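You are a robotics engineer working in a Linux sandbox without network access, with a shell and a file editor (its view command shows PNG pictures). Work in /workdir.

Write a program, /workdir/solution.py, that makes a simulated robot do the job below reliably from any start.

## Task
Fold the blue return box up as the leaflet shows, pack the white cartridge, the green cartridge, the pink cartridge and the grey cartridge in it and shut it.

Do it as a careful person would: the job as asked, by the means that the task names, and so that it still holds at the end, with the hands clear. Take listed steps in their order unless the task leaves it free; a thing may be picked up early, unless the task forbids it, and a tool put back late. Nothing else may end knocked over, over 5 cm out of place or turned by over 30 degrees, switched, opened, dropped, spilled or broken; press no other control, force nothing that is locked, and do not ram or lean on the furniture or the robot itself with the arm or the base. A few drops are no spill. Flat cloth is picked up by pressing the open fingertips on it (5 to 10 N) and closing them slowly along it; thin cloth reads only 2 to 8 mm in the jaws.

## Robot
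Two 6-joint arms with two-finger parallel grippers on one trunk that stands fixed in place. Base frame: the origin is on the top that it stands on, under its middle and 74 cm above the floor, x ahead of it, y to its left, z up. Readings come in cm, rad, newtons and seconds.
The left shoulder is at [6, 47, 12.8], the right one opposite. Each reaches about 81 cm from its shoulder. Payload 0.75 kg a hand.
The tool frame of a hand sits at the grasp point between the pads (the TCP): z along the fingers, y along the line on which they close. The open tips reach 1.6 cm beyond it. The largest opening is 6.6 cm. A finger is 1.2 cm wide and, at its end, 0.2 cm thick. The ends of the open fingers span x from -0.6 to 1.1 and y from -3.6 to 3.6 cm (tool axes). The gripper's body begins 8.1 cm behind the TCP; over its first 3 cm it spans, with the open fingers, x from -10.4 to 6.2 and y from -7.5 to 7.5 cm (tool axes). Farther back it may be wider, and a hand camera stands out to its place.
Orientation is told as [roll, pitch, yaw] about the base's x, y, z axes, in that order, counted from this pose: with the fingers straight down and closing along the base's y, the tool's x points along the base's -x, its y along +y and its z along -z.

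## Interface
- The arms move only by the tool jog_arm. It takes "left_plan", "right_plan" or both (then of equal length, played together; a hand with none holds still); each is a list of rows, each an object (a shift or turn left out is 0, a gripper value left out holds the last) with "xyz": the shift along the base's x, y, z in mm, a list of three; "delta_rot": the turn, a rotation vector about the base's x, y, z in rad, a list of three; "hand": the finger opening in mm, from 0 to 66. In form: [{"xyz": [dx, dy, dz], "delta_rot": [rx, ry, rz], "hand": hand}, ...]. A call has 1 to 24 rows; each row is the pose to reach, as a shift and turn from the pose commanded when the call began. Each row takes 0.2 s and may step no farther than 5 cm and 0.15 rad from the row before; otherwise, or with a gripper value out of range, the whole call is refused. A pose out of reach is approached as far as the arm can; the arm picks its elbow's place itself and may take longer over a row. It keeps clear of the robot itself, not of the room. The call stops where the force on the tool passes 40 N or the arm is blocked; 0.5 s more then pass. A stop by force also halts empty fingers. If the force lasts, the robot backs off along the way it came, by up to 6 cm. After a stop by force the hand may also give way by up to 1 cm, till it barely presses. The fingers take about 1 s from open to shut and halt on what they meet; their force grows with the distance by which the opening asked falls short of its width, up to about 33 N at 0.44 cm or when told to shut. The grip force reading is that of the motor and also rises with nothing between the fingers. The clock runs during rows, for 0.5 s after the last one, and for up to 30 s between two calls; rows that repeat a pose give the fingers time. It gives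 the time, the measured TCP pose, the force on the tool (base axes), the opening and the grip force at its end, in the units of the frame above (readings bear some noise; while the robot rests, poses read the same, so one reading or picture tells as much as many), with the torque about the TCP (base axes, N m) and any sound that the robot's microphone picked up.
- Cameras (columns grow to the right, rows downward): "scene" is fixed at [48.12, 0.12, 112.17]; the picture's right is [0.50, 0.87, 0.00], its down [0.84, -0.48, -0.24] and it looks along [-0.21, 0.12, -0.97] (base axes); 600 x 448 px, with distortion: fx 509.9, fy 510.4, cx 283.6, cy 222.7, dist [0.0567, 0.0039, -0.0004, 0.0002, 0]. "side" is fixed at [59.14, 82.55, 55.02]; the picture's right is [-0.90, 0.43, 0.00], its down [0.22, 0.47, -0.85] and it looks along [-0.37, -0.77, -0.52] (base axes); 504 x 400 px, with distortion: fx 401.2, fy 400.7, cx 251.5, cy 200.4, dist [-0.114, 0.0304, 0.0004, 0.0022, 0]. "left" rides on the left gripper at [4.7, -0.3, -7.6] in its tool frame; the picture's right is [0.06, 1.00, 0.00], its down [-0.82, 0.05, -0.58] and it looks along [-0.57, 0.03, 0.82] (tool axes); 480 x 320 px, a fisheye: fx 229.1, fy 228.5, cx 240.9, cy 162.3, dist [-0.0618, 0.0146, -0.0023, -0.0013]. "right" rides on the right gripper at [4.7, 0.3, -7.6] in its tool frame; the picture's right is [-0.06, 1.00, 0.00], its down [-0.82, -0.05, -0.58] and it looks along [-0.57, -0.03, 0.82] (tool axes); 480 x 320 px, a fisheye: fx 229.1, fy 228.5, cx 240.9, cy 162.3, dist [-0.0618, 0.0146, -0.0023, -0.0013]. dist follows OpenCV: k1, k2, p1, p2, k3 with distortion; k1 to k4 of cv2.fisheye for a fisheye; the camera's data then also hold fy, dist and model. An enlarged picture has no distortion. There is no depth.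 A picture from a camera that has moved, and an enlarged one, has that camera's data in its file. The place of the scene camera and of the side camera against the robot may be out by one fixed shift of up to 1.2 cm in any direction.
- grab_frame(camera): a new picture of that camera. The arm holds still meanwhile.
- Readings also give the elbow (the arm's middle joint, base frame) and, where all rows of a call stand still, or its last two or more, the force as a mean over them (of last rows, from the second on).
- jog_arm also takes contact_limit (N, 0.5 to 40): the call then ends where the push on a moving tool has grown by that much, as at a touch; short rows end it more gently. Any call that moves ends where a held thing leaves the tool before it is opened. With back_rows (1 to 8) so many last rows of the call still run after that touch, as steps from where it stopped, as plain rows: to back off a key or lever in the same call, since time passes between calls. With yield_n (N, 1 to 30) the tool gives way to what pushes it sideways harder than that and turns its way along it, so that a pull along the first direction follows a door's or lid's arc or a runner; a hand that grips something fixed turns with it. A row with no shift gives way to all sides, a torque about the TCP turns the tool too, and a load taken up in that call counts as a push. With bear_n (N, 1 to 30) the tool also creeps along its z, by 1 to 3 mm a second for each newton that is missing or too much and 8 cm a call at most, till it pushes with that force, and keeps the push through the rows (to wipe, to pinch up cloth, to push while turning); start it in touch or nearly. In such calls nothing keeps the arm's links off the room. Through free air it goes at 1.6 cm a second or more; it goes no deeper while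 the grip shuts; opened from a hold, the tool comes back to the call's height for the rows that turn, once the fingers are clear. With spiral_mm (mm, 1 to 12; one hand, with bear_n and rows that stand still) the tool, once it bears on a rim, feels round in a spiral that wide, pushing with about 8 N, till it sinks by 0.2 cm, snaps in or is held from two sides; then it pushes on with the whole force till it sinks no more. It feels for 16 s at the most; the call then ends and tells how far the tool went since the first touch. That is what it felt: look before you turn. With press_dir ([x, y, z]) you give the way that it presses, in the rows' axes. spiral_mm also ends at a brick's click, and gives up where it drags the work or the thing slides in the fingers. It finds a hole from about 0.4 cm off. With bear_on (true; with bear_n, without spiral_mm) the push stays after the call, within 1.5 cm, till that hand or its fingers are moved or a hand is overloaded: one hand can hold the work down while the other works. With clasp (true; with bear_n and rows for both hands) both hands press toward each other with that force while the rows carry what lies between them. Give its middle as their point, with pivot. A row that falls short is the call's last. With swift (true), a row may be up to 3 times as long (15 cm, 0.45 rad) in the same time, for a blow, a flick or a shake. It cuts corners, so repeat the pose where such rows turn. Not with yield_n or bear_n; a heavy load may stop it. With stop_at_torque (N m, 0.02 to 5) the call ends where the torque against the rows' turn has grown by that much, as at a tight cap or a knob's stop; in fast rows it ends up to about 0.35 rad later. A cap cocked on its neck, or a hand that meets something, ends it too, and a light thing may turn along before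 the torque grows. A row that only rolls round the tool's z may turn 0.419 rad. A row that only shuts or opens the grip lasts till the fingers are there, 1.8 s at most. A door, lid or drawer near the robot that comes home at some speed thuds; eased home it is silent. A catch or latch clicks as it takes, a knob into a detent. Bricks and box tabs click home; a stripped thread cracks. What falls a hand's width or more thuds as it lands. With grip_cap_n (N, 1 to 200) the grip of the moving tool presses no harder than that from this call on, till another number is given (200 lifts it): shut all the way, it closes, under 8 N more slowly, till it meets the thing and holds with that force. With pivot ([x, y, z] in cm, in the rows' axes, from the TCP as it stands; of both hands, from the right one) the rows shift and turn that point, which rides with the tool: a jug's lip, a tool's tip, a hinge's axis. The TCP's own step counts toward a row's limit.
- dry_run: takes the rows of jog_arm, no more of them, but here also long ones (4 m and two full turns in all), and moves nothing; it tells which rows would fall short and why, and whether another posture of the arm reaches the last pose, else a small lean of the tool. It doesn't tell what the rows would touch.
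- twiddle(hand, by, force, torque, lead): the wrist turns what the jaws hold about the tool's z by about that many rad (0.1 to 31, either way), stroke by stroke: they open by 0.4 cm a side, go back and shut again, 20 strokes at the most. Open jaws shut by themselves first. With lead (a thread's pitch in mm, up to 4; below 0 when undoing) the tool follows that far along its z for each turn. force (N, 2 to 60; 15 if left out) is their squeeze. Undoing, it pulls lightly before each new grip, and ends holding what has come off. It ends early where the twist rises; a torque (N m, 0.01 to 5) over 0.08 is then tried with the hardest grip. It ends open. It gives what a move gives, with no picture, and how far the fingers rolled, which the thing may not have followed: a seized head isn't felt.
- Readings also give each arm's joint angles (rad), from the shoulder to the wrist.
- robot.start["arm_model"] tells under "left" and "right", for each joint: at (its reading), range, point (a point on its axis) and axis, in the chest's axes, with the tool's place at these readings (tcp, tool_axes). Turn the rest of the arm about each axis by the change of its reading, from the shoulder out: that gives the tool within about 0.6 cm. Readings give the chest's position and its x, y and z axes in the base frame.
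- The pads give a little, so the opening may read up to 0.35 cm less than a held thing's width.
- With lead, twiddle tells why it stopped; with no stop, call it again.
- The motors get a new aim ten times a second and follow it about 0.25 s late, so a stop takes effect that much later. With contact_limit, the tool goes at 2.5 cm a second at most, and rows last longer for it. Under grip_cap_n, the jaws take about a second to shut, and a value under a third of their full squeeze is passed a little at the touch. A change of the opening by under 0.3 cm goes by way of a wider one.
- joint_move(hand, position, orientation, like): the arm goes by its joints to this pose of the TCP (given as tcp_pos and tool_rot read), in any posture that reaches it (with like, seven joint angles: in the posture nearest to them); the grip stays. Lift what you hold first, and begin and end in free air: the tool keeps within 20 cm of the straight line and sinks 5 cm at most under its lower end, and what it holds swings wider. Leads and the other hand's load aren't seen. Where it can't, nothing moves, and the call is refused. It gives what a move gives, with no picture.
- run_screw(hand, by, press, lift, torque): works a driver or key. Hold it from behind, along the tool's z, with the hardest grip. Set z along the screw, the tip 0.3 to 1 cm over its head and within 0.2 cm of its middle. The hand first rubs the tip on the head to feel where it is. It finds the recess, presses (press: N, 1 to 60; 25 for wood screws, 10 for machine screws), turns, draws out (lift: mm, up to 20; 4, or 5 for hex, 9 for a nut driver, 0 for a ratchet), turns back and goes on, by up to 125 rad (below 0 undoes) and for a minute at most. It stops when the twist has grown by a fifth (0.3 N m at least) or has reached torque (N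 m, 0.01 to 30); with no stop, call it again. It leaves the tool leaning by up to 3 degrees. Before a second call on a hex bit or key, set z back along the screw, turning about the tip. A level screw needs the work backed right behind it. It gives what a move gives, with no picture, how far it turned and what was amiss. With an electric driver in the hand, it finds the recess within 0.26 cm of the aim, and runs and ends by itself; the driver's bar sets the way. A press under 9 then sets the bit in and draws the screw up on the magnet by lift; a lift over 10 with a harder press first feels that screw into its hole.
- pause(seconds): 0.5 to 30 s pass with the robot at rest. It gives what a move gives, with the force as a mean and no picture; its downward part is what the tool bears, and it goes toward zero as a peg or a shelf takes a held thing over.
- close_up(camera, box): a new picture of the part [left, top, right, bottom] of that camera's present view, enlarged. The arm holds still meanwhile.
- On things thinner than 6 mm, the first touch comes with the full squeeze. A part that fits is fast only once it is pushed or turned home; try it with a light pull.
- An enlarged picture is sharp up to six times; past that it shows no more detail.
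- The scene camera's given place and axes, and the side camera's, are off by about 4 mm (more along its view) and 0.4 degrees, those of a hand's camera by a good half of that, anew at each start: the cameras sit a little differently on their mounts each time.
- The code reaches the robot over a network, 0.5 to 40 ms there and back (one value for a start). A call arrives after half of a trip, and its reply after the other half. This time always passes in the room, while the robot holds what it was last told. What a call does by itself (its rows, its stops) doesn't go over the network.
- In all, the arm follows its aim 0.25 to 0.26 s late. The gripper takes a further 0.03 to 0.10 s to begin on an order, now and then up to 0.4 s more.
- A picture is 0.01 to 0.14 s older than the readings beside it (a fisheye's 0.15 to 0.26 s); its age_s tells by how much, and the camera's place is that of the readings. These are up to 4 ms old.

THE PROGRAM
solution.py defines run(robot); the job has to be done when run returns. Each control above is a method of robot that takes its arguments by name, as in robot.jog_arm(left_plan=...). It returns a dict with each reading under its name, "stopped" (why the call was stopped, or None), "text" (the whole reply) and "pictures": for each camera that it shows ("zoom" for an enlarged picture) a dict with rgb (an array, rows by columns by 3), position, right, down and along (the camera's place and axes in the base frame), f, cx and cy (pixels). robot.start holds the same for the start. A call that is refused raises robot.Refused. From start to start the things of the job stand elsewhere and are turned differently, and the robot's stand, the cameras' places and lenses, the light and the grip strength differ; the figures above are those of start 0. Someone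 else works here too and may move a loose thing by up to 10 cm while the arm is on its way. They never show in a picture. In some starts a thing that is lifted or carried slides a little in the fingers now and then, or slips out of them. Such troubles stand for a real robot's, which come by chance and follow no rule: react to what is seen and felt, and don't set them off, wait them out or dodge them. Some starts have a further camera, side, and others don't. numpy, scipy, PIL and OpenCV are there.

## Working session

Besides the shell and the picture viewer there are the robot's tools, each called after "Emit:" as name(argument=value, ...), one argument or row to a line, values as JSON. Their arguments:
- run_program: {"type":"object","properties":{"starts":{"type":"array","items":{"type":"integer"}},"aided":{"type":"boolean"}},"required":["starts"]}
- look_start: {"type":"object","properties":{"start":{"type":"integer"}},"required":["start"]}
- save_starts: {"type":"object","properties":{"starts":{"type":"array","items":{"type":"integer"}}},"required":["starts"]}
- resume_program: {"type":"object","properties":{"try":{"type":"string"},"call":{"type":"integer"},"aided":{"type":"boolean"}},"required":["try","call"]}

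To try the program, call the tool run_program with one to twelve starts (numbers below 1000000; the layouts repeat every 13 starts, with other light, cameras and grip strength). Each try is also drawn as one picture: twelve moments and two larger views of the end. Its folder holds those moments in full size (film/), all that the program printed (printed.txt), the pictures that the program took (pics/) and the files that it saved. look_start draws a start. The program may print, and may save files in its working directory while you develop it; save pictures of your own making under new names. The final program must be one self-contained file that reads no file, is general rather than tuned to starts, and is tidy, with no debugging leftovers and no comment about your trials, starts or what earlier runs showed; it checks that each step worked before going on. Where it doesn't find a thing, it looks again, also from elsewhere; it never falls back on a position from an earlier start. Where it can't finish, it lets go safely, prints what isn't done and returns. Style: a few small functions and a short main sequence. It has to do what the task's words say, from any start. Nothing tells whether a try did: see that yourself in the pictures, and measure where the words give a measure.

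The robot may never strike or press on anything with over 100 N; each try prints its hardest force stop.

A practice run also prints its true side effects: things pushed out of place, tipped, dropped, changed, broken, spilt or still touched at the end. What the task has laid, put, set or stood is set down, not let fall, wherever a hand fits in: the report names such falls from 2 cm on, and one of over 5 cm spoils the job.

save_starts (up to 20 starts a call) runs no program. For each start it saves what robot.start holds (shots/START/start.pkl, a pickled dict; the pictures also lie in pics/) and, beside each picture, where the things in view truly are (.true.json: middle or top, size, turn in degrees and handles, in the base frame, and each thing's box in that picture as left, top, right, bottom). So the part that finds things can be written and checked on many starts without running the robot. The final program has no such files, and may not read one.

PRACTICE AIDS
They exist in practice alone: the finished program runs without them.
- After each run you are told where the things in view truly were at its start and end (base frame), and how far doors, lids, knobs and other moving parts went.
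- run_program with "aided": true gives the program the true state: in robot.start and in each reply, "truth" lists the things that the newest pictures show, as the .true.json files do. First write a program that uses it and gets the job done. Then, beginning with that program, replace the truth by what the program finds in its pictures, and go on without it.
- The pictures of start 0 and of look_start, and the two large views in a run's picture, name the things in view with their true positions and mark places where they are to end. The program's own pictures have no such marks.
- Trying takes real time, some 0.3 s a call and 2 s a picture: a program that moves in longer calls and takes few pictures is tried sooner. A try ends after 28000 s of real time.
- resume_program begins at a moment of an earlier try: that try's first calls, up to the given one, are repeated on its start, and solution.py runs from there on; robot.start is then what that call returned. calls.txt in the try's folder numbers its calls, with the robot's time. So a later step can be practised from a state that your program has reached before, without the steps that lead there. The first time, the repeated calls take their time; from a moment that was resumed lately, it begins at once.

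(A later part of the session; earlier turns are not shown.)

```bash
cd /workdir/dev/n && cat 1_arms.py
```

```text
"""Folds the blue return box, packs the four cartridges in it and shuts it. Lengths are in cm."""
import re
from collections import namedtuple
from functools import cached_property, partial
from itertools import compress, product, starmap

import cv2
import numpy as np
from scipy.ndimage import maximum_filter1d
from scipy.optimize import least_squares
from scipy.spatial.transform import Rotation

X, Y, Z = np.eye(3)
DOWN = [0, 0, -1]
LEFT, RIGHT = SIDES = ("left", "right")
SHOULDER = {LEFT: np.array([6, 47, 12.8]), RIGHT: np.array([6, -47, 12.8])}
UPPER_ARM, FOREARM, WRIST, ELBOW_CRANK = 30.6, 30.0, 20.0, .1974
GIVE = 6e-5  # how far an arm gives, per newton and squared reach
TIP, OPEN = 1.6, 6.6
HANGING = np.diag([-1., 1, -1])


class Failed(Exception):
    """A step did not come off."""


def check(condition, trouble):
    if not condition:
        raise Failed(trouble)


# ---------------------------------------------------------------- poses: (position, tool axes)

def unit(v):
    return np.asarray(v, float) / (np.linalg.norm(v, axis=-1, keepdims=True) + 1e-12)


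def rot(v):
    return Rotation.from_rotvec(v).as_matrix()


def rotvec(R):
    return Rotation.from_matrix(R).as_rotvec()


def slope(toward, degrees):
    """The direction that dips by so many degrees below a level one."""
    return np.cos(np.radians(degrees)) * toward - np.sin(np.radians(degrees)) * Z


def aimed(along, mount):
    """Tool axes with the fingers along the first direction and the gripper's bulky side toward the second."""
    z = unit(along)
    x = -unit(mount - z * (z @ mount))
    return np.column_stack([x, np.cross(z, x), z])


def tip_at(point, R, gap=0., finger=-Z):
    """The pose that puts a fingertip (the one on the given side, by default the lower) on a point."""
    side = np.sign(np.round(R[:, 1] @ finger, 1))
    return point - R @ [.25, side * gap / 2, TIP], R


def shifted(pose, by):
    return pose[0] + by, pose[1]


def backed(pose, by):
    return shifted(pose, -by * pose[1][:, 2])


def twisted(pose, twist):
    return pose[0] + twist[:3], rot(twist[3:]) @ pose[1]


def between(a, b):
    """The twist that leads from one pose to another."""
    return np.r_[b[0] - a[0], rotvec(b[1] @ a[1].T)]


def line(a, b, step=3., rows=1):
    """Poses from a (left out) to b."""
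    twist = between(a, b)
    count = int(np.ceil(max(rows, np.linalg.norm(twist[:3]) / step, np.linalg.norm(twist[3:]) / .1)))
    return [twisted(a, twist * k / count) for k in range(1, count + 1)]


# ---------------------------------------------------------------- the arms

def joints(side, pose, raised):
    """The joints' angles at a pose, the wrist bent up (raised) or down, and the tool's twist for a turn of each."""
    p, R = pose
    shoulder, wrist = SHOULDER[side], p - WRIST * R[:, 2]
    d = wrist - shoulder
    out = unit([d[0], d[1], 0])
    far = min(np.linalg.norm(d), UPPER_ARM + FOREARM - .01)
    lift = np.arctan2(d[2], d @ out) + np.arccos((UPPER_ARM**2 + far**2 - FOREARM**2) / (2 * UPPER_ARM * far))
    bend = np.arccos((UPPER_ARM**2 + FOREARM**2 - far**2) / (2 * UPPER_ARM * FOREARM))
    elbow = shoulder + UPPER_ARM * (np.cos(lift) * out + np.sin(lift) * Z)
    along, across = -np.cos(lift + bend) * out - np.sin(lift + bend) * Z, np.cross(Z, out)
    below, way, mirror = np.cross(across, along), -1 if raised else 1, -1 if side == LEFT else 1
    pitch = way * np.arccos(np.clip(R[:, 2] @ along, -1, 1))
    swivel = np.arctan2(way * R[:, 2] @ across, way * R[:, 2] @ below)
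    x = rot(along * swivel) @ rot(across * pitch) @ below
    roll = np.arctan2(np.cross(x, R[:, 0]) @ R[:, 2], x @ R[:, 0])
    angles = [mirror * np.arctan2(d[1], d[0]), np.pi / 2 - lift - ELBOW_CRANK, np.pi - bend + ELBOW_CRANK,
              mirror * swivel, pitch, mirror * roll]
    axes = np.array([mirror * Z, across, across, mirror * along, rot(along * swivel) @ across, mirror * R[:, 2]])
    points = np.array([shoulder, shoulder, elbow, wrist, wrist, wrist])
    return np.array(angles), np.hstack([np.cross(axes, p - points), axes]).T


class Arm:
    """One arm's true pose and aim, with allowances for its joints' offsets, sag and friction."""

    def __init__(self, side, reading):
        self.side = side
        self.errors = np.zeros(15)  # six joints' offsets, the shift of its foot, the shift and turn of its camera
        self.sag, self.drag, self.adrift = np.zeros(6), np.zeros(3), False
        self.read(reading)
        self.aim = self.sent = self.pose

    def read(self, reading):
        turn = Rotation.from_euler("xyz", reading[self.side + "_tool_rot"]).as_matrix()
        self.told = np.array(reading[self.side + "_tcp_pos"]), turn @ HANGING
        self.raised = reading[self.side + "_joint angles"][5] < 0
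        self.gap, self.force = reading[self.side + "_finger_gap"], reading[self.side + "_finger_force"]

    def error(self, pose, raised):
        """The twist from where the tool is read to where it is."""
        return joints(self.side, pose, raised)[1] @ self.errors[:6] + np.r_[self.errors[6:9], 0, 0, 0]

    @property
    def pose(self):
        return twisted(self.told, self.error(self.told, self.raised))

    @property
    def lag(self):
        return self.pose[0] - self.aim[0]

    def lead(self, pose):
        """The twist by which a command has to lead this pose, apart from the sag."""
        reach = np.linalg.norm((backed(pose, 10)[0] - SHOULDER[self.side])[:2])
        friction = joints(self.side, pose, self.raised)[1][:, :3] @ (self.drag * [.0035, .00033 * reach, .007])
        return friction - self.error(pose, self.raised)

    def command(self, pose):
        """The pose to ask for so that the tool gets from its last aim to this one."""
        turn = joints(self.side, pose, self.raised)[0] - joints(self.side, self.aim, self.raised)[0]
        self.drag = np.clip(self.drag + turn[:3] / .002, -1, 1)
        self.aim = pose
        return twisted(pose, self.sag + self.lead(pose))

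    def guess(self, press=0):
        """After the robot has changed its command by itself: aims at the present pose, or below it if it presses."""
        self.aim = shifted(self.pose, -GIVE * press * np.sum((self.pose[0] - SHOULDER[self.side])[:2]**2) * Z)
        self.sent, self.adrift = self.command(self.aim), True

    def learn(self):
        """In free air: takes the present pose as the aim and keeps what it lags behind the command."""
        if self.adrift:
            self.guess()
        self.aim, self.adrift = self.pose, False
        self.sag = between(self.aim, self.sent) - self.lead(self.aim)

    def rows(self, path):
        """Rows for jog_arm that lead through the poses."""
        rows, start = [], self.sent
        for pose in path:
            step = between(self.sent, self.command(pose))
            excess = max(1, np.linalg.norm(step[:3]) / 4.9, np.linalg.norm(step[3:]) / .148)
            self.sent = twisted(self.sent, step / excess)
            twist = between(start, self.sent)
            rows.append({"xyz": (10 * twist[:3]).tolist(), "delta_rot": twist[3:].tolist()})
        return rows


class Bot:
    """The robot's moves, in true poses."""

    def __init__(self, robot):
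        self.robot = robot
        self.arms = {side: Arm(side, robot.start) for side in SIDES}
        self.clicked, self.short = False, False

    def call(self, name, **args):
        reply = getattr(self.robot, name)(**args)
        if "left_tcp_pos" in reply:
            for arm in self.arms.values():
                arm.read(reply)
            self.clicked |= "click" in reply["text"]
            self.short = "out of reach" in reply["text"]
        return reply

    def play(self, paths, gaps=None, **options):
        """Runs the hands through lists of poses; returns why it ended early, if it did."""
        done, count = 0, max(map(len, paths.values()))
        while done < count:
            part = range(done, min(done + 24, count))
            plans = {side + "_plan": self.arms[side].rows([path[min(k, len(path) - 1)] for k in part])
                     for side, path in paths.items()}
            for side, gap in (gaps or {}).items():
                for row, k in zip(plans[side + "_plan"], part):
                    row["hand"] = 10. * np.broadcast_to(gap, count)[k]
            stopped = self.call("jog_arm", **plans, **options)["stopped"]
            for arm in map(self.arms.get, paths):
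                if stopped:
                    arm.sent, arm.aim, arm.adrift = arm.told, arm.pose, False
                elif self.short or "bear_n" in options:
                    arm.guess(options.get("bear_n", 0))
            if stopped and "held thing left" in stopped:
                done += int(re.search(r"row (\d+)", stopped)[1])
            elif stopped or self.short:
                return stopped or "out of reach"
            else:
                done = part.stop
        return None

    def move(self, side, poses, gap=None, step=3.):
        """Straight lines through the poses."""
        path = [self.arms[side].aim]
        for pose in poses:
            path += line(path[-1], pose, step)
        return self.play({side: path[1:]}, None if gap is None else {side: gap})

    def shift(self, side, *shifts, gap=None, step=3.):
        """Straight lines through shifts from where the hand is."""
        return self.move(side, [shifted(self.arms[side].aim, by) for by in shifts], gap, step)

    def follow(self, side, keys, pose):
        """Runs through the poses given by rows of key values, the last of which is the opening."""
        values = np.concatenate([np.linspace(a, b, 5)[1:] for a, b in zip(keys, keys[1:])])
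        return self.play({side: [pose(*value) for value in values]}, {side: values[:, -1]})

    def grip(self, side, gap=0., force=200):
        self.play({side: [self.arms[side].aim] * 6}, {side: gap}, grip_cap_n=force)
        return self.arms[side].gap

    def bear(self, side, force, rows=7, **options):
        """Lets the hand down on what is under it."""
        return self.play({side: [self.arms[side].aim] * rows}, bear_n=force, press_dir=DOWN, **options)

    def try_swing(self, side, pose, raised=False):
        """By the joints, through free air; returns whether the robot found a way."""
        arm = self.arms[side]
        p, R = goal = twisted(pose, -arm.error(pose, raised))
        before, after = joints(side, arm.told, arm.raised)[0], joints(side, goal, raised)[0]
        try:
            self.call("joint_move", hand=side, position=p.tolist(), like=np.insert(after, 2, 0).tolist(),
                      orientation=Rotation.from_matrix(R @ HANGING).as_euler("xyz").tolist())
        except self.robot.Refused:
            return False
        arm.sent, arm.drag, arm.adrift = goal, np.sign(after - before)[:3], False
        arm.learn()
        return True

    def park(self, side):
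        self.try_swing(side, (SHOULDER[side] * [0, .94, 0] + [26, 0, 26], aimed(-Z, X)))

    def swing(self, side, pose, raised=False):
        if not self.try_swing(side, pose, raised):
            self.park(side)
            check(self.try_swing(side, pose, raised), f"the {side} arm finds no way")

    def settle(self, side):
        """In free air: makes up for what the tool still lacks of its aim."""
        arm = self.arms[side]
        goal = arm.aim
        for _ in range(4):
            arm.learn()
            if np.linalg.norm(goal[0] - arm.pose[0]) < .12 or self.short:
                return
            self.play({side: [goal] * 2})
        arm.learn()
```

```bash
cd /workdir/dev/n && cat 2_vision.py
```

```text
# ---------------------------------------------------------------- the box

CARD = .3


def box_panels():
    """name -> (parent, a point on the crease, the direction away from it, outline), all in the flat blank."""
    def mirrored(half):
        return half + [(-u, v) for u, v in reversed(half)]
    panels = {
        "base": (None, (0, 0), (1, 0), mirrored([(10.8, -6.65), (10.8, 6.65)])),
        "front": ("base", (0, -6.65), (0, -1),
                  mirrored([(.4, -12), (.85, -12.35), (1.1, -13.03), (10.6, -13.03), (10.6, -6.65)])),
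        "back": ("base", (0, 6.65), (0, 1), mirrored([(10.6, 6.65), (10.6, 13.03)])),
        "lid": ("back", (0, 13.03), (0, 1), mirrored([(9.85, 13.03), (9.85, 26.05)])),
        "tuck": ("lid", (0, 26), (0, 1), mirrored([(9.45, 26), (9.4, 30), (8.85, 31.25), (7.5, 31.8)]))}
    ear = [(10.47, 7), (16.45, 7), (16.83, 7.35), (16.83, 11.2), (14.37, 12.56), (10.47, 12.84)]
    wing = [(9.73, 13.27), (10.7, 13.4), (11.6, 13.8), (12.95, 15), (14.15, 16.8), (15.2, 18.8), (15.2, 23.5),
            (9.73, 25.4)]
    for end in (1, -1):
        for name, parent, crease, outline in (
                ("outer", "base", 10.8, [(10.8, -6.83), (17.2, -6.83), (17.2, 6.83), (10.8, 6.83)]),
                ("top", ("outer", end), 17.13, [(17.13, -6.4), (17.77, -6.4), (17.77, 6.4), (17.13, 6.4)]),
                ("inner", ("top", end), 17.77, [(17.77, -6.4), (24.05, -6.1), (24.05, 6.1), (17.77, 6.4)]),
                ("back ear", "back", 10.47, ear),
                ("front ear", "front", 10.47, [(u, -v) for u, v in ear]),
                ("wing", "lid", 9.73, wing)):
            panels[name, end] = parent, (end * crease, 0), (end, 0), [(end * u, v) for u, v in outline]
    return panels


PANELS = box_panels()
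STENCILS = np.array([cv2.fillPoly(np.zeros((700, 700), np.uint8), [np.int32(np.round((np.array(outline) + 35) * 10))], 1)
                     for *_, outline in PANELS.values()])


def on_panel(index, points):
    """Whether points of the flat blank lie on the panels with these numbers."""
    cell = np.clip(np.round((points[..., :2] + 35) * 10), 0, 699).astype(int)
    return STENCILS[index, cell[..., 1], cell[..., 0]] > 0


def rim_points():
    """Points round every panel of the flat blank: panel's number, place, outward direction, whether on a cut edge."""
    rows = []
    for index, (*_, outline) in enumerate(PANELS.values()):
        corners = np.array(outline, np.float32)
        way = np.sign(cv2.contourArea(corners, True))
        for a, b in zip(corners, np.roll(corners, -1, 0)):
            count = max(1, int(np.linalg.norm(b - a) / .4))
            out = way * unit([b[1] - a[1], a[0] - b[0], 0])
            rows += [(index, [*a + (b - a) * (k + .5) / count, CARD / 2], out) for k in range(count)]
    index, points, out = map(np.array, zip(*rows))
    return index, points, out, ~on_panel(np.arange(len(PANELS))[:, None], points + .12 * out).any(0)


RIM_PANEL, RIM, RIM_OUT, RIM_CUT = rim_points()


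class Box:
    """Where the box lies (u runs along its length, v toward its lid) and by how many degrees its panels are folded."""

    def __init__(self, x, y, yaw, folds=None):
        self.place, self.folds = np.array([x, y, yaw], float), dict(folds or {})
        self.R, self.origin = rot(Z * np.radians(yaw)), np.array([x, y, 0.])
        self.U, self.V = self.R[:, 0], self.R[:, 1]

    def __call__(self, u, v, z):
        return self.origin + self.R @ [u, v, z]

    def folded(self, folds):
        return Box(*self.place, self.folds | folds)

    def frames(self):
        """For every panel, the turn and shift that take it from the flat blank to where it is."""
        frames = {None: (self.R, self.origin)}
        turns = rot([np.radians(self.folds.get(name, 0)) * np.array([away[1], -away[0], 0])
                     for name, (_, _, away, _) in PANELS.items()])
        for (name, (parent, crease, *_)), turn in zip(PANELS.items(), turns):
            (R, t), crease = frames[parent], np.array([*crease, CARD / 2])
            frames[name] = R @ turn, t + R @ (crease - turn @ crease)
        return [np.array(part) for part in zip(*map(frames.get, PANELS))]

    def rim(self):
        """The rim points, their outward directions and the normals of their panels."""
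        R, t = (part[RIM_PANEL] for part in self.frames())
        return np.einsum("nij,nj->ni", R, RIM) + t, np.einsum("nij,nj->ni", R, RIM_OUT), R[:, :, 2]

    def depth(self, eye, points):
        """How far from the eye the lines of sight through these points meet the card."""
        R, t = self.frames()
        start, rays = np.einsum("kji,kj->ki", R, eye - t)[:, None], unit(points - eye) @ R
        far = (CARD / 2 - start[..., 2]) / (rays[..., 2] + 1e-9)
        met = (far > 0) & on_panel(np.arange(len(PANELS))[:, None], start + far[..., None] * rays)
        return np.where(met, far, np.inf).min(0)


def apart(a, b):
    """How far the ends of the box travel between two places."""
    return np.linalg.norm((a.place - b.place) * [1, 1, .2])


# ---------------------------------------------------------------- seeing

class View:
    """A picture with its camera's place."""

    def __init__(self, picture, pose=None):
        self.picture = picture
        self.eye, self.axes = pose or (np.array(picture["position"]),
                                       np.column_stack([picture[key] for key in ("right", "down", "along")]))

    def pixels(self, points):
        x, y, z = np.moveaxis((points - self.eye) @ self.axes, -1, 0)
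        lens, k = self.picture, self.picture.get("dist")
        if lens.get("model") == "fisheye":
            angle = np.arctan2(np.hypot(x, y), z)
            scale = angle * np.polyval([*k[::-1], 1], np.minimum(angle, 1.5)**2) / (np.hypot(x, y) + 1e-9)
        else:
            scale = 1 / np.maximum(z, .001)
            if k is not None:
                scale = scale * np.polyval([k[4], k[1], k[0], 1], np.minimum((x * x + y * y) * scale**2, 1))
        return np.stack([lens["f"] * x * scale + lens["cx"], lens.get("fy", lens["f"]) * y * scale + lens["cy"]], -1)

    def colours(self, points):
        """The colours at a table of points; black outside the picture."""
        return cv2.remap(np.float32(self.picture["rgb"]), np.float32(self.pixels(points)), None, cv2.INTER_LINEAR)

    def bare(self, points):
        """Whether the bright table shows all round these points."""
        shown = cv2.remap(self.bright, np.float32(self.pixels(points[None])), None, cv2.INTER_NEAREST)[0]
        return (shown > 0) & (unit(points - self.eye) @ self.axes[:, 2] > .4)

    @cached_property
    def bright(self):
        rgb = np.float32(self.picture["rgb"])
        bright = (blueness(rgb) < .1) & (rgb[..., 0] > .7 * np.percentile(rgb[..., 0], 90))
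        return cv2.erode(np.uint8(bright), np.ones((13, 13)))


def blueness(rgb):
    return (rgb[..., 2] - rgb[..., 0]) / (rgb[..., 2] + rgb[..., 0] + 12)


def find_edges(view, box, reach, among=True):
    """Looks for the end of the blue near the rim points where it should show.

    Returns their numbers, their shifts to the face in view, and the planes of sight through the edges found."""
    points, out, normal = box.rim()
    face = normal * np.sign(((view.eye - points) * normal).sum(1))[:, None]
    points = points + CARD / 2 * face
    far, sight = np.linalg.norm(points - view.eye, axis=1), unit(points - view.eye)
    across = unit(np.cross(sight, np.cross(out, normal)))
    cut_shows = RIM_CUT & ((out * sight).sum(1) < -.3)
    across *= np.sign((across * (out - face * cut_shows[:, None])).sum(1))[:, None]
    behind = box.depth(view.eye, points + .5 * across) - far
    shows = among & (box.depth(view.eye, points) > far - .1) & (np.isinf(behind) | cut_shows & (behind > 1))
    index = np.nonzero(shows & (sight @ view.axes[:, 2] > .4) & (far > 4))[0]
    if not len(index):
        return index, np.zeros((0, 3)), np.zeros((0, 3))
    points, across, along = points[index], across[index], np.cross(out, normal)[index]
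    step = np.maximum(.5 * far[index] / view.picture["f"], .04)[:, None]
    at = np.arange(-int(reach / step.min()) - 5, int(reach / step.min()) + 17) * step
    rgb = sum(view.colours((points + k * along)[:, None] + at[..., None] * across[:, None]) for k in (-.15, 0, .15)) / 3
    blue, excess, at = blueness(rgb), rgb[..., 2] - rgb[..., 0], at[:, 4:-4]
    beyond = np.where(np.isinf(behind[index, None]), maximum_filter1d(blue, 11, origin=-5), blue)
    ends = (blue[:, :-8] > .2) & (beyond[:, 8:] < .12) & (rgb[:, 8:, 0] > np.maximum(rgb[:, :-8, 0] + 10, 55))
    drop = (excess[:, 2:-6] - excess[:, 6:-2]) * ends * (np.abs(at) <= reach)
    best = (drop * (1 - .5 * np.abs(at) / reach)).argmax(1)[:, None]
    peak = np.take_along_axis(drop, best, 1)
    weight = np.maximum(drop - peak / 2, 0) * (np.abs(np.arange(drop.shape[1]) - best) < 4)
    edge = points + ((weight * at).sum(1) / (weight.sum(1) + 1e-9))[:, None] * across
    planes = unit(np.cross(edge - view.eye, along)) @ view.axes / (.07 + step)
    found = peak[:, 0] > 8
    return index[found], CARD / 2 * face[index[found]], planes[found]


def fit(world, start, spread, reaches):
    """Adjusts numbers till the box and views made of them by world() agree; returns them and how many points do."""
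    values = start = np.array(start, float)
    for reach in reaches:
        box, views = world(values)
        edges, soft = [find_edges(view, box, reach) for view in views], max(1, 2 * reach)

        def misfit(trial):
            box, views = world(trial)
            rim = box.rim()[0]
            off = np.concatenate([(((rim[index] + face - view.eye) @ view.axes) * planes).sum(1)
                                  for view, (index, face, planes) in zip(views, edges)])
            return np.r_[np.sign(off) * soft * np.sqrt(np.log1p((off / soft)**2)), (trial - start) / spread]
        result = least_squares(misfit, values, x_scale=spread, max_nfev=10)
        values = result.x
    return values, int((np.abs(result.fun[:-len(start)]) < 1.1).sum())


def track(views, box):
    """The box's place and folds, from a near guess."""
    def world(values):
        return Box(*values[:3], dict(zip(box.folds, values[3:]))), views
    return world(fit(world, [*box.place, *box.folds.values()], [2, 2, 6] + [4] * len(box.folds), (1.6, .8, .4))[0])[0]


def level_grid(middle, half, cell, height):
    """A table of points on a level square."""
    steps = np.arange(-half, half, cell)
    return np.stack(np.broadcast_arrays(middle[0] + steps[:, None], middle[1] + steps, height), -1)


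def search(view, box, turns):
    """The box's rough place anywhere on the table, from its silhouette, trying these turns from its last yaw."""
    grid = level_grid((25, 0), 60, .5, CARD)
    rgb = view.colours(grid)
    seen = np.float32(np.where(blueness(rgb) > .22, 1, np.where(rgb[..., 0] > 90, -1, -.1)))
    best = (-np.inf,)
    for turn in turns:
        points = Box(*box.place + [0, 0, turn], box.folds).rim()[0] - view.eye
        cells = (view.eye - points * view.eye[2] / points[:, 2:] - box.origin)[:, 1::-1] / .5 + 70
        shape = np.zeros((141, 141), np.float32)
        for index in range(len(PANELS)):
            cv2.fillPoly(shape, [np.int32(np.round(cells[RIM_PANEL == index]))], 1)
        score = cv2.matchTemplate(seen, 2 * shape - cv2.dilate(shape, np.ones((9, 9))), cv2.TM_CCORR)
        i, j = np.unravel_index(score.argmax(), score.shape)
        best = max(best, (score[i, j] / shape.sum(), *grid[i + 70, j + 70, :2], box.place[2] + turn))
    return Box(*best[1:], box.folds)


def support(views, box):
    """How many separate bits of the views' edges this box accounts for, less those of its rim that lie on bare table."""
    def bits(view, points):
        return len(np.unique(np.round(unit(points - view.eye) * np.linalg.norm(view.eye - box.origin) / .7), axis=0))
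    rim = box.rim()[0]
    return sum(bits(view, rim[find_edges(view, box, .25)[0]]) - bits(view, rim[view.bare(rim)]) / 2 for view in views)


SEEN = 45  # the least support for a box that is really there


def within(name, least, most, step=2):
    return [{name: angle} for angle in range(least, most + 1, step)]


def measure(views, expected, unsure):
    """The box in these views, the last of which shows all of it. Of each list of unsure folds, the best is taken."""
    def refined(box):
        for choices in unsure:
            box = max(map(box.folded, choices), key=partial(support, views))
        return track(views, box) if unsure else box
    near, rough = track(views, expected), search(views[-1], expected, range(-32, 33, 4))
    if np.abs(rough.place - near.place).max() < 2:
        return refined(near)
    return max(refined(near), refined(track(views, rough)), key=partial(support, views))


CELL, CARTRIDGE_TOP, SLIT_PITCH = .08, 2.5, .46
Cartridge = namedtuple("Cartridge", "top along colour score")


def smoothed(image):
    return cv2.GaussianBlur(image, (0, 0), .2 / CELL)


def grille(degrees):
    """A cartridge's top with its eight dark slits, and the part of that picture that it fills."""
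    along, across, _ = np.moveaxis(level_grid((0, 0), 30.5 * CELL, CELL, 0) @ rot(Z * np.radians(degrees)), -1, 0)
    slits = (np.abs(along) < 4 * SLIT_PITCH) * (np.abs(across) < .9) * (.7 - np.cos(2 * np.pi * along / SLIT_PITCH))
    return np.float32(smoothed(slits) - slits), np.float32((along / 2.1)**4 + (across / 1.2)**4 < 1)


def find_cartridges(view, middle, half):
    """The cartridges that lie within a square of the table."""
    grid = level_grid(middle, half + 2.5, CELL, CARTRIDGE_TOP)
    rgb = view.colours(grid)
    grey, turns, scores = 100 * rgb.mean(2) / (smoothed(rgb.mean(2)) + 10) - 90, np.arange(0, 180, 6), []
    for pattern, mask in map(grille, turns):
        pattern = mask * (pattern - pattern[mask > 0].mean())
        match, total, squares = (cv2.matchTemplate(image, part, cv2.TM_CCORR)
                                 for image, part in ((grey, pattern), (grey, mask), (grey**2, mask)))
        scores.append(match / np.linalg.norm(pattern) / np.sqrt(squares - total**2 / mask.sum() + 4 * mask.sum()))
    scores, found = np.array(scores), []
    best = scores.max(0)
    while best.max() > .55:
        i, j = np.unravel_index(best.argmax(), best.shape)
        weights = np.maximum(scores[:, i, j] - .7 * best[i, j], 0)
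        turn = np.angle(weights @ np.exp(2j * np.radians(turns))) / 2
        found.append(Cartridge(grid[i + 30, j + 30], rot(Z * turn)[:, 0],
                               np.percentile(rgb[i + 16:i + 45, j + 16:j + 45], 70, (0, 1)), best[i, j]))
        cv2.circle(best, (int(j), int(i)), int(2.8 / CELL), 0, -1)
    return found


def on_hand(picture, told, twists, errors):
    """The view of a hand's camera, given the pose read, its joints' twists and the arm's errors."""
    view, (p, R) = View(picture), twisted(told, twists @ errors[:6] + np.r_[errors[6:9], 0, 0, 0])
    eye = p + R @ ((view.eye - told[0]) @ told[1] + errors[9:12])
    return View(picture, (eye, R @ rot(errors[12:]) @ told[1].T @ view.axes))


ERROR_SPREAD = np.r_[[.04] * 6, [1.] * 3, [.3] * 3, [.005] * 3]


def arm_errors(shots, box):
    """An arm's errors, from its camera's shots of the flat blank."""
    return fit(lambda errors: (box, [on_hand(*shot, errors) for shot in shots]), np.zeros(15), ERROR_SPREAD,
               (4, 2.5, 1.2, .6, .3))


class Worker(Bot):
    """The robot with its eyes, and what it knows of the box."""

    def __init__(self, robot):
        super().__init__(robot)
        self.box, self.scene_rise = None, 0.

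    def scene_view(self, points=None, margin=0):
        """The scene camera's view, enlarged round these points if any are given."""
        if points is None:
            self.scene = picture = self.call("grab_frame", camera="scene")["pictures"]["scene"]
        else:
            pixels = View(self.scene).pixels(np.vstack([points + margin * way for way in (X, -X, Y, -Y)]))
            size = self.scene["rgb"].shape[1::-1]
            box = np.r_[np.clip(pixels.min(0), 0, np.subtract(size, 40)), np.clip(pixels.max(0), 40, size)]
            picture = self.call("close_up", camera="scene", box=box.astype(int).tolist())["pictures"]["zoom"]
        view = View(picture)
        return View(picture, (view.eye + self.scene_rise * Z, view.axes))

    def shot(self, side):
        """A hand camera's picture, with the pose read and the joints' twists."""
        arm = self.arms[side]
        self.call("pause", seconds=.5)
        return self.call("grab_frame", camera=side)["pictures"][side], arm.told, joints(side, arm.told, arm.raised)[1]

    def hand_view(self, side):
        return on_hand(*self.shot(side), self.arms[side].errors)

    def expect(self, folds):
        self.box = self.box.folded(folds)

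    def look(self, *sides, unsure=()):
        """Measures the box's place anew, and the folds of the unsure panels; returns how far it has moved."""
        near = [self.hand_view(side) for side in sides]
        for margin in 7, 20:
            views = near + [self.scene_view(self.box.rim()[0], margin)]
            box = measure(views, self.box, unsure)
            if support(views, box) > SEEN:
                break
        else:
            raise Failed("the box is not in sight")
        moved = apart(box, self.box)
        self.box = Box(*box.place, self.box.folds | {name: box.folds[name] for choices in unsure for name in choices[0]})
        return moved
```

```bash
cd /workdir/dev/n && sed -n 1,400p 3_steps.py
```

```text
# ---------------------------------------------------------------- moves that many steps share

END = {LEFT: 1, RIGHT: -1}  # the end of the box, along u, at which each hand works


def attempt(step, bot, *args):
    """Does a step, and again from where it left off if it fails."""
    for _ in range(2):
        try:
            return step(bot, *args)
        except Failed as trouble:
            print(f"Trying again: {trouble}.")
    return step(bot, *args)


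def approach(bot, side, pose, gap, raised=False, via=9 * Z):
    """Brings a hand to pose(box), in free air, and looks at the box from there; again if it has moved."""
    bot.swing(side, shifted(pose(bot.box), via), raised)
    bot.look()
    for _ in range(3):
        bot.move(side, [shifted(pose(bot.box), via), pose(bot.box)], gap)
        bot.settle(side)
        if bot.look(side) < 1.5:
            return bot.box
        bot.shift(side, via)
    raise Failed("the box does not stay in place")


def let_go(bot, side):
    """Frees a hand from whatever it is at, setting down what it carries, and parks it."""
    arm = bot.arms[side]
    if 2.5 < arm.gap < 3.9 and arm.force > 10:
        for _ in range(2):
            bot.bear(side, 2, 24)
    bot.move(side, [arm.pose])
    bot.grip(side, min(arm.gap + 2.5, OPEN))
    bot.move(side, [shifted(backed(arm.aim, 1), Z), shifted(backed(arm.aim, 7), 3 * Z)])
    bot.park(side)


def release(bot, side, gap=4.):
    """Lets go of a wall held from above."""
    bot.move(side, [bot.arms[side].pose])
    bot.grip(side, gap)
    bot.shift(side, 7 * Z, 11 * Z + 14 * END[side] * Y + 3 * X)


def hold_front(bot, side, facing=1):
    """Grips the front wall from above, which stands it upright; the gripper's bulky side faces its own end or not."""
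    def pose(box, up=0):
        outward = END[side] * box.U
        return backed((box(3 * END[side], -6.65, 4.6), aimed(slope(-outward, 78), facing * outward)), up)
    box = approach(bot, side, lambda box: shifted(pose(box, 5.5), -.6 * box.V), 3.8, via=5 * Z + 8 * END[side] * Y)
    bot.move(side, [shifted(pose(box), -.6 * box.V)], step=1)
    bot.play({side: line(bot.arms[side].aim, pose(box), rows=5)}, {side: np.linspace(3.3, 1, 5)})
    if not .1 < bot.grip(side) < .6:
        release(bot, side)
        raise Failed("the front wall is not in the jaws")
    bot.expect({"front": 90})


def drag(bot, side, goal):
    """Slides the box to a place by the wall that this hand holds."""
    bot.look()
    for _ in range(3):
        box, (p, R) = bot.box, bot.arms[side].pose
        if apart(box, goal) < 1.2:
            return
        places = np.linspace(box.place, goal.place, 4 + int(np.abs((goal.place - box.place) * [1, 1, .3]).max()))
        path = [(place(*(p - box.origin) @ box.R), place.R @ box.R.T @ R) for place in starmap(Box, places)]
        bot.move(side, path[:1])
        bot.play({side: path}, bear_n=2, press_dir=DOWN)
        bot.box = Box(*goal.place, box.folds)
        bot.look()
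    check(apart(bot.box, goal) < 2, "the box does not slide to its place")


def hold_box(bot, side, goal, force, facing=1):
    """Takes the box by its front wall, brings it to a place and keeps it pressed down there."""
    hold_front(bot, side, facing)
    try:
        drag(bot, side, goal)
    except Failed:
        release(bot, side)
        raise
    bot.bear(side, force, bear_on=True)


def pry(bot, side, edge, inward, R):
    """Bends a flat flap up: a fingertip on the table is pushed against its edge and raised."""
    arm = bot.arms[side]
    bot.move(side, [tip_at(edge - .8 * inward + .9 * Z, R, OPEN)])
    bot.bear(side, 2, 9)
    bot.play({side: line(arm.aim, shifted(arm.aim, 1.2 * inward), .3)}, bear_n=2, press_dir=DOWN)
    bot.play({side: [arm.aim] * 6}, {side: np.linspace(5.5, 1.2, 6)})
    bot.shift(side, 1.3 * inward + 2.6 * Z, step=.4)
    bot.shift(side, -5.5 * inward + 1.2 * Z, gap=4, step=1)


# ---------------------------------------------------------------- getting ready

HOME = Box(27.2, -18.3, 90)  # here the lid rises clear of the mast, and the left flap lies clear of the tray


def find_blank(bot):
    """Looks for the flat box with the scene camera and, failing that, with each hand's."""
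    def found(view):
        bot.box = track([view], search(view, Box(25, 0, 0), range(0, 360, 4)))
        return support([view], bot.box) > SEEN
    if found(bot.scene_view()):
        return
    for side in SIDES:
        bot.swing(side, (28 * X + 14 * END[side] * Y + 30 * Z, aimed(-Z, END[side] * Y)))
        view = bot.hand_view(side)
        bot.park(side)
        if found(bot.scene_view()) or found(view):
            return
    raise Failed("the flat box is not in sight")


def on_blank(box, side, z):
    """The pose in which a hand's shut fingers press on its end of the flat blank."""
    if side == LEFT:
        return tip_at(box(15, 0, z), aimed(slope(-Y, 72), X))
    return tip_at(box(-21, 0, z), aimed(slope(Y, 80), -Y + .3 * X))


def at_home(box):
    return np.all(np.abs(box.place - HOME.place) < [2, 2.2, 6]) and box(9.45, 28, 0)[1] < -7.3


def square_up(bot):
    """Both hands press on the ends of the blank and slide it to where it is folded."""
    for side in (RIGHT, LEFT):
        bot.swing(side, on_blank(bot.box, side, 14))
    bot.look()
    box = bot.box
    for side in SIDES:
        bot.move(side, [on_blank(box, side, 14), on_blank(box, side, 3.5)], 0)
        bot.settle(side)
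        bot.move(side, [on_blank(box, side, 1.5)])
        bot.bear(side, 4, 10)
    ahead = HOME.place - box.place
    ahead[2] += np.clip(.4 * ahead[2], -3, 4)  # the card turns a little less than the fingertips do
    way = [Box(*box.place + ahead * [share**.7, share**.7, share]) for share in np.linspace(0, 1, 21)]
    paths = {side: [shifted(bot.arms[side].aim, on_blank(place, side, 0)[0] - on_blank(box, side, 0)[0])
                    for place in way] for side in SIDES}
    bot.play(paths, bear_n=4, press_dir=DOWN)
    bot.play({side: line(bot.arms[side].aim, paths[side][-1], rows=4) for side in SIDES}, bear_n=4, press_dir=DOWN)
    for side in SIDES:
        bot.shift(side, 3 * Z, 13 * Z, gap=OPEN)
    bot.park(LEFT)
    bot.box = HOME
    bot.look()
    check(at_home(bot.box), "the flat box did not slide to its place")


def calibrate_scene(bot):
    """Finds how far the scene camera's height is out, from the size of the blank."""
    view = bot.scene_view(bot.box.rim()[0], 4)

    def world(values):
        return Box(*values[:3]), [View(view.picture, (view.eye + values[3] * Z, view.axes))]
    values, _ = fit(world, [*bot.box.place, 0], [2, 2, 6, 2], (.8, .4))
    bot.box, bot.scene_rise = Box(*values[:3]), bot.scene_rise + values[3]


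def calibrate(bot, side):
    """Finds an arm's errors by looking at the blank in several postures."""
    out, shots = END[side] * Y, []
    for dip, mount, far, high, raised in ((90, X, 7, 12, False), (70, -X, 5, 12, False), (30, -out - Z, 13, 16, False),
                                          (35, X, 17, 9, False), (70, out, 7, 12, False), (50, Z, 12, 12, True)):
        if bot.try_swing(side, tip_at(27 * X - 5 * Y + far * out + high * Z, aimed(slope(-out, dip), mount)), raised):
            shots.append(bot.shot(side))
    check(bot.look() < .5, "the box was moved while the arm measured it")
    errors, count = arm_errors(shots, bot.box)
    check(len(shots) > 3 and count > 500, f"the {side} hand's camera does not see the box")
    bot.arms[side].errors = errors
    bot.arms[side].learn()


def get_ready(bot):
    """Brings the blank to its place, measures the robot against it, and holds it down with the right hand."""
    find_blank(bot)
    if not at_home(bot.box):
        attempt(square_up, bot)
    calibrate_scene(bot)
    try:
        calibrate(bot, RIGHT)
        box = approach(bot, RIGHT, lambda box: on_blank(box, RIGHT, 4), 0)
        check(apart(box, HOME) < 3.5, "the flat box has been moved")
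        bot.move(RIGHT, [on_blank(box, RIGHT, 1)])
        bot.bear(RIGHT, 6, bear_on=True)
        calibrate(bot, LEFT)
    except Failed:
        for side in SIDES:
            let_go(bot, side)
        raise


# ---------------------------------------------------------------- folding the box

WALL = {1: "back", -1: "front"}  # by their side along v


def ear_grip(box, wall, angle, most=90):
    """The left hand's pose on a wall's ear as the wall folds; the ear's bend keeps the gripper off the table."""
    bend = np.radians(min(np.interp(angle, [0, 10, 20, 45, 90, 175], [38, 35, 36, 42, 5, -36]), most))
    skew = np.radians(np.interp(angle, [30, 80], [-14 if wall < 0 else -3, 21]))
    up, inner = slope(wall * box.V, -angle), slope(wall * box.V, -angle - 90)
    ear = np.cos(bend) * box.U + np.sin(bend) * inner
    return box(10.47, wall * 6.65, .15) + 4.1 * up + 2.8 * ear, aimed(-np.cos(skew) * ear - np.sin(skew) * up, up)


def under_ear(box, wall):
    return aimed(slope(-box.U, 33) - .15 * (wall < 0) * box.V, wall * box.V)


def pry_ear(bot, wall):
    """Bends a wall's flat ear at the left end up from the table."""
    ear = WALL[wall] + " ear", 1
    box = approach(bot, LEFT, lambda box: tip_at(box(18, wall * 9.4, 3), under_ear(box, wall), OPEN), OPEN, True,
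                   6 * Z + 6 * Y)
    pry(bot, LEFT, box(16.83, wall * 9.4, 0), -box.U, under_ear(box, wall))
    bot.look(LEFT, unsure=[within(ear, 0, 40, 4)])
    check(bot.box.folds[ear] > 11, "the ear has not come up")


def take_ear(bot, wall):
    """Grips a wall's ear at the left end; returns how far up the wall already stands."""
    angle = bot.box.folds.get(WALL[wall], 0)
    if angle > 15:
        box = approach(bot, LEFT, lambda box: backed(ear_grip(box, wall, angle, 28), 7), OPEN, True)
        bot.move(LEFT, [ear_grip(box, wall, angle, 28)], step=1)
    else:
        attempt(pry_ear, bot, wall)
        box, angle = bot.box, 0
        below, R = backed(ear_grip(box, wall, 0), -TIP)[0] * [1, 1, 0], under_ear(box, wall)
        bot.move(LEFT, [tip_at(below + far * box.U + high * Z, R, 4) for far, high in ((8, 2), (7, .9))], 4)
        bot.settle(LEFT)
        bot.move(LEFT, [tip_at(below + .6 * box.U + .8 * Z, R, 4)], step=.8)
    bot.play({LEFT: line(bot.arms[LEFT].aim, ear_grip(box, wall, angle), rows=6)}, {LEFT: np.linspace(3.4, 0, 6)})
    bot.grip(LEFT)
    return angle


def fold_wall(bot, wall):
    """Folds the front or back wall by its ear, far enough past upright that it springs back to nearly that."""
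    def swing_wall(angles):
        return not bot.play({LEFT: [ear_grip(box, wall, angle) for angle in angles]}) and bot.arms[LEFT].gap > .1
    name, start, box = WALL[wall], take_ear(bot, wall), bot.box
    folded = bot.arms[LEFT].gap > .1 and swing_wall([*np.arange(start, 30, 2.5), *np.arange(max(start, 30), 156, 5)])
    if folded:
        if wall < 0:
            bot.bear(LEFT, 18, 8)
        swing_wall(range(150, 89, -5))
        bot.expect({name: 78, (name + " ear", 1): 0})
    bot.grip(LEFT, 3)
    bot.shift(LEFT, 7 * box.U + 3 * Z, 12 * box.U + 8 * Z)
    bot.look(LEFT, unsure=[within(name, 0, 94), within("lid", -40, 10)])
    check(folded and bot.box.folds[name] > 60, f"the {name} wall does not stand")


def ears(end, angle):
    return {(name + " ear", end): angle for name in WALL.values()}


def unsure_ears(end):
    return [within(ear, 0, 120, 4) for ear in ears(end, 0)]


def least_ear(box, end):
    return min(map(box.folds.get, ears(end, 0)))


def push_ears(bot, side):
    """Sweeps both ears of an end inward, past square, with the shut fingers."""
    def pose(box, u, v, z):
        return tip_at(box(END[side] * u, v, z), aimed(slope(-END[side] * box.U, 38), Z))
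    box = approach(bot, side, lambda box: pose(box, 21, -8, 6), 0, True, 6 * Z + 3 * END[side] * Y)
    way = (19, 10.5, 4), (14.3, 10.3, 3.3), (14, 6, 3.3), (12, 4, 3.5), (9.5, 4, 3.5), (7.5, 5, 3.5), (9, 3.5, 4), (19, 2, 5)
    bot.move(side, [pose(box, u, wall * v, z) for wall in (-1, 1) for u, v, z in way] + [pose(box, 21, 0, 10)], step=1.5)
    bot.expect(ears(END[side], 70))
    bot.look(side, unsure=[within("back", 56, 90), *unsure_ears(END[side])])
    check(least_ear(bot.box, END[side]) > 45, "an ear has not gone in")


def at_end(box, side, u, z, dip, gap):
    """The pose for working on an end wall, by the place of the outer fingertip."""
    outward = END[side] * box.U
    return tip_at(box(END[side] * u, -.5, z), aimed(slope(-outward, dip), -box.V), gap, outward - Z)


def tilt_box(bot, degrees):
    """The left hand, which grips the finished end wall, tilts the other end of the box up."""
    box, (p, R) = bot.box, bot.arms[LEFT].pose
    turn, foot = rot(box.V * np.radians(degrees)), box(10.8, 0, 0)
    p = foot + turn @ (box(10.45, (p - foot) @ box.V, p[2]) - foot)
    bot.play({LEFT: line(bot.arms[LEFT].aim, (p, turn @ aimed(-Z, -box.V)), rows=4)})


def flap(end, outer, roll):
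    """The folds of an end's flap: of its outer wall, and of the two creases above it together."""
    return {("outer", end): outer, ("top", end): roll / 2, ("inner", end): roll / 2}


def look_at_flap(bot, side, *more):
    """How far up an end's outer wall stands."""
    states = [*product(range(0, 61, 5), range(0, 131, 10)), *more]
    bot.look(side, unsure=[[flap(END[side], *state) for state in states], within("lid", -30, 10)])
    return bot.box.folds["outer", END[side]]


def pry_end(bot):
    """Bends the edge of the flat flap at the left end up from the table."""
    box = approach(bot, LEFT, lambda box: at_end(box, LEFT, 25, 3, 33, OPEN), OPEN)
    pry(bot, LEFT, box(24.05, 0, 0), -box.U, at_end(box, LEFT, 0, 0, 33, 0)[1])
    bot.look(LEFT, unsure=[within(("inner", 1), 0, 40, 4)])
    check(bot.box.folds["inner", 1] > 8, "the end flap's edge has not come up")


def lift_end(bot, side, dip=40, over=(7, 9)):
    """Lifts an end's flap against the ears and bends its inner wall over, so that it springs back only halfway."""
    box = approach(bot, side, lambda box: at_end(box, side, 27, 4, dip, OPEN), OPEN, via=3 * Z)
    edge = box.rim()[0][RIM_PANEL == list(PANELS).index(("inner", END[side])), 2].max()
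    entry = np.clip(edge - 3, .6 if side == LEFT else .8, 3.2)
    bot.move(side, [at_end(box, side, 25.5, entry, dip, OPEN)])
    bot.settle(side)
    if side == LEFT:  # a flat flap's edge would stick on the pad, so it is raised before the finger slides under it
        under = 22.2, 2.8
        bot.move(side, [at_end(box, side, *point, dip, OPEN) for point in ((23, entry), under)], step=.6)
    else:
        under = 22, min(entry, 1.6)
        tilt_box(bot, 4)
        bot.move(side, [at_end(box, side, *under, dip, OPEN)], step=.9)
        tilt_box(bot, -1)
    arc = [(10.8 + 8.2 * np.cos(angle), .15 + 8.2 * np.sin(angle), 36) for angle in np.radians([30, 55, 75, 92])]
    for keys in [(*under, dip), (19, 1, dip), *arc, (*over, 36)], [(*over, 36), (12, 9.3, 36), (21, 9, 36), (27, 7, 36)]:
        bot.follow(side, [(*key, OPEN) for key in keys], lambda *key: at_end(box, side, *key))
    check(look_at_flap(bot, side) > 24, "the end flap does not stay up")


def lie_across_ears(bot):
    """The right hand's open fingers pull the back wall upright by its ear, and hold both walls down by their ears."""
    def pose(box, v, z):
        R = aimed(slope(box.U, 12), Z)
        return box(-11.7, v, z) - R @ [1.2, 0, -.9], R
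    box = bot.box
    bot.move(RIGHT, [shifted(pose(box, 2, 9.5), -7 * box.U), pose(box, 3.6, 9.3)], 6)
    bot.settle(RIGHT)
    bot.move(RIGHT, [pose(box, 3.6, 7.9)])
    bot.bear(RIGHT, 2)
    start = bot.arms[RIGHT].aim
    bot.play({RIGHT: line(start, shifted(start, -4.5 * box.V - .9 * Z), .35)}, bear_n=3, press_dir=DOWN)
    bot.bear(RIGHT, 7, bear_on=True)
    bot.look(unsure=[within("back", 60, 94)])
    if bot.box.folds["back"] < 84:
        bot.shift(RIGHT, 3 * Z)
        raise Failed("the back wall is not upright")


def crease_ears(bot, side):
    """Presses each ear of an end flat against its wall, so that it springs back to square."""
    end, walls = END[side], list(WALL)[::-1]

    def pose(box, wall, u, v, z=3.3):
        return tip_at(box(end * u, wall * v, z), aimed(slope(box.V, 55 if wall > 0 else 90), -box.V))
    approach(bot, side, lambda box: pose(box, -1, 15.5, 1.5, 10), 0, via=5 * Z + 3 * end * Y)
    for reach in 5.3, 5.9, 6.4:
        box = bot.box
        for wall in walls:
            bot.move(side, [pose(box, wall, 15.5, 1.5, 12), pose(box, wall, 15.5, 1.5, 8)])
            bot.settle(side)
            way = (15.5, 1.5), (10.5, 2.4), (8.3, 3.3), (7, 4.4), (6.6, reach), (6.7, 3.5), (6.7, 2.5, 9), (6.7, 2.5, 12)
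            bot.move(side, [pose(box, wall, *point) for point in way], step=1.2)
        bot.move(side, [pose(box, 1, 20, -2, 14)])
        bot.expect(ears(end, 90))
        bot.look(side, unsure=[*unsure_ears(end), within(("outer", end), 0, 45, 3)])
        walls = [wall for wall in walls if bot.box.folds[WALL[wall] + " ear", end] < 85]
        if not walls:
            return
    check(least_ear(bot.box, end) > 78, "an ear does not stay in")


def roll_end(bot, side):
    """Stands an end's outer wall up, rolls its inner wall over the ears, and drives its tabs into the base."""
    end, arm = END[side], bot.arms[side]
    if bot.box.folds["outer", end] < 40:
        attempt(lift_end, bot, side)
    low = np.clip(6.3 * np.sin(np.radians(bot.box.folds["outer", end])) - 1, 1.4, 3.4)
    keys = [(26, low, 40, 5.5), (20, low, 38, 5.5), (16.3, low, 36, 5.5), (14, 3.7, 35, 5.5), (11.5, 3.7, 35, 5.5),
            (11.4, 3.7, 55, 4.6), (11.9, 4.5, 75, 4.2), (12, 4.3, 85, 3.9), (11.9, 3.6, 90, 4), (12, 3.4, 97, 3.8),
            (12.1, 3.6, 105, 3.2), (11.9, 3.6, 105, 2.3)]
    box = approach(bot, side, lambda box: at_end(box, side, *keys[0]), 5.5, via=6 * Z)
    if not any(bot.follow(side, pair, lambda *key: at_end(box, side, *key)) or np.linalg.norm(arm.lag) > 1.6
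               for pair in zip(keys, keys[1:])):
        bot.grip(side)
        bot.grip(side, 0, 12)  # leaning, the jaws press the wall's foot to the ears and leave its top free to sink
```

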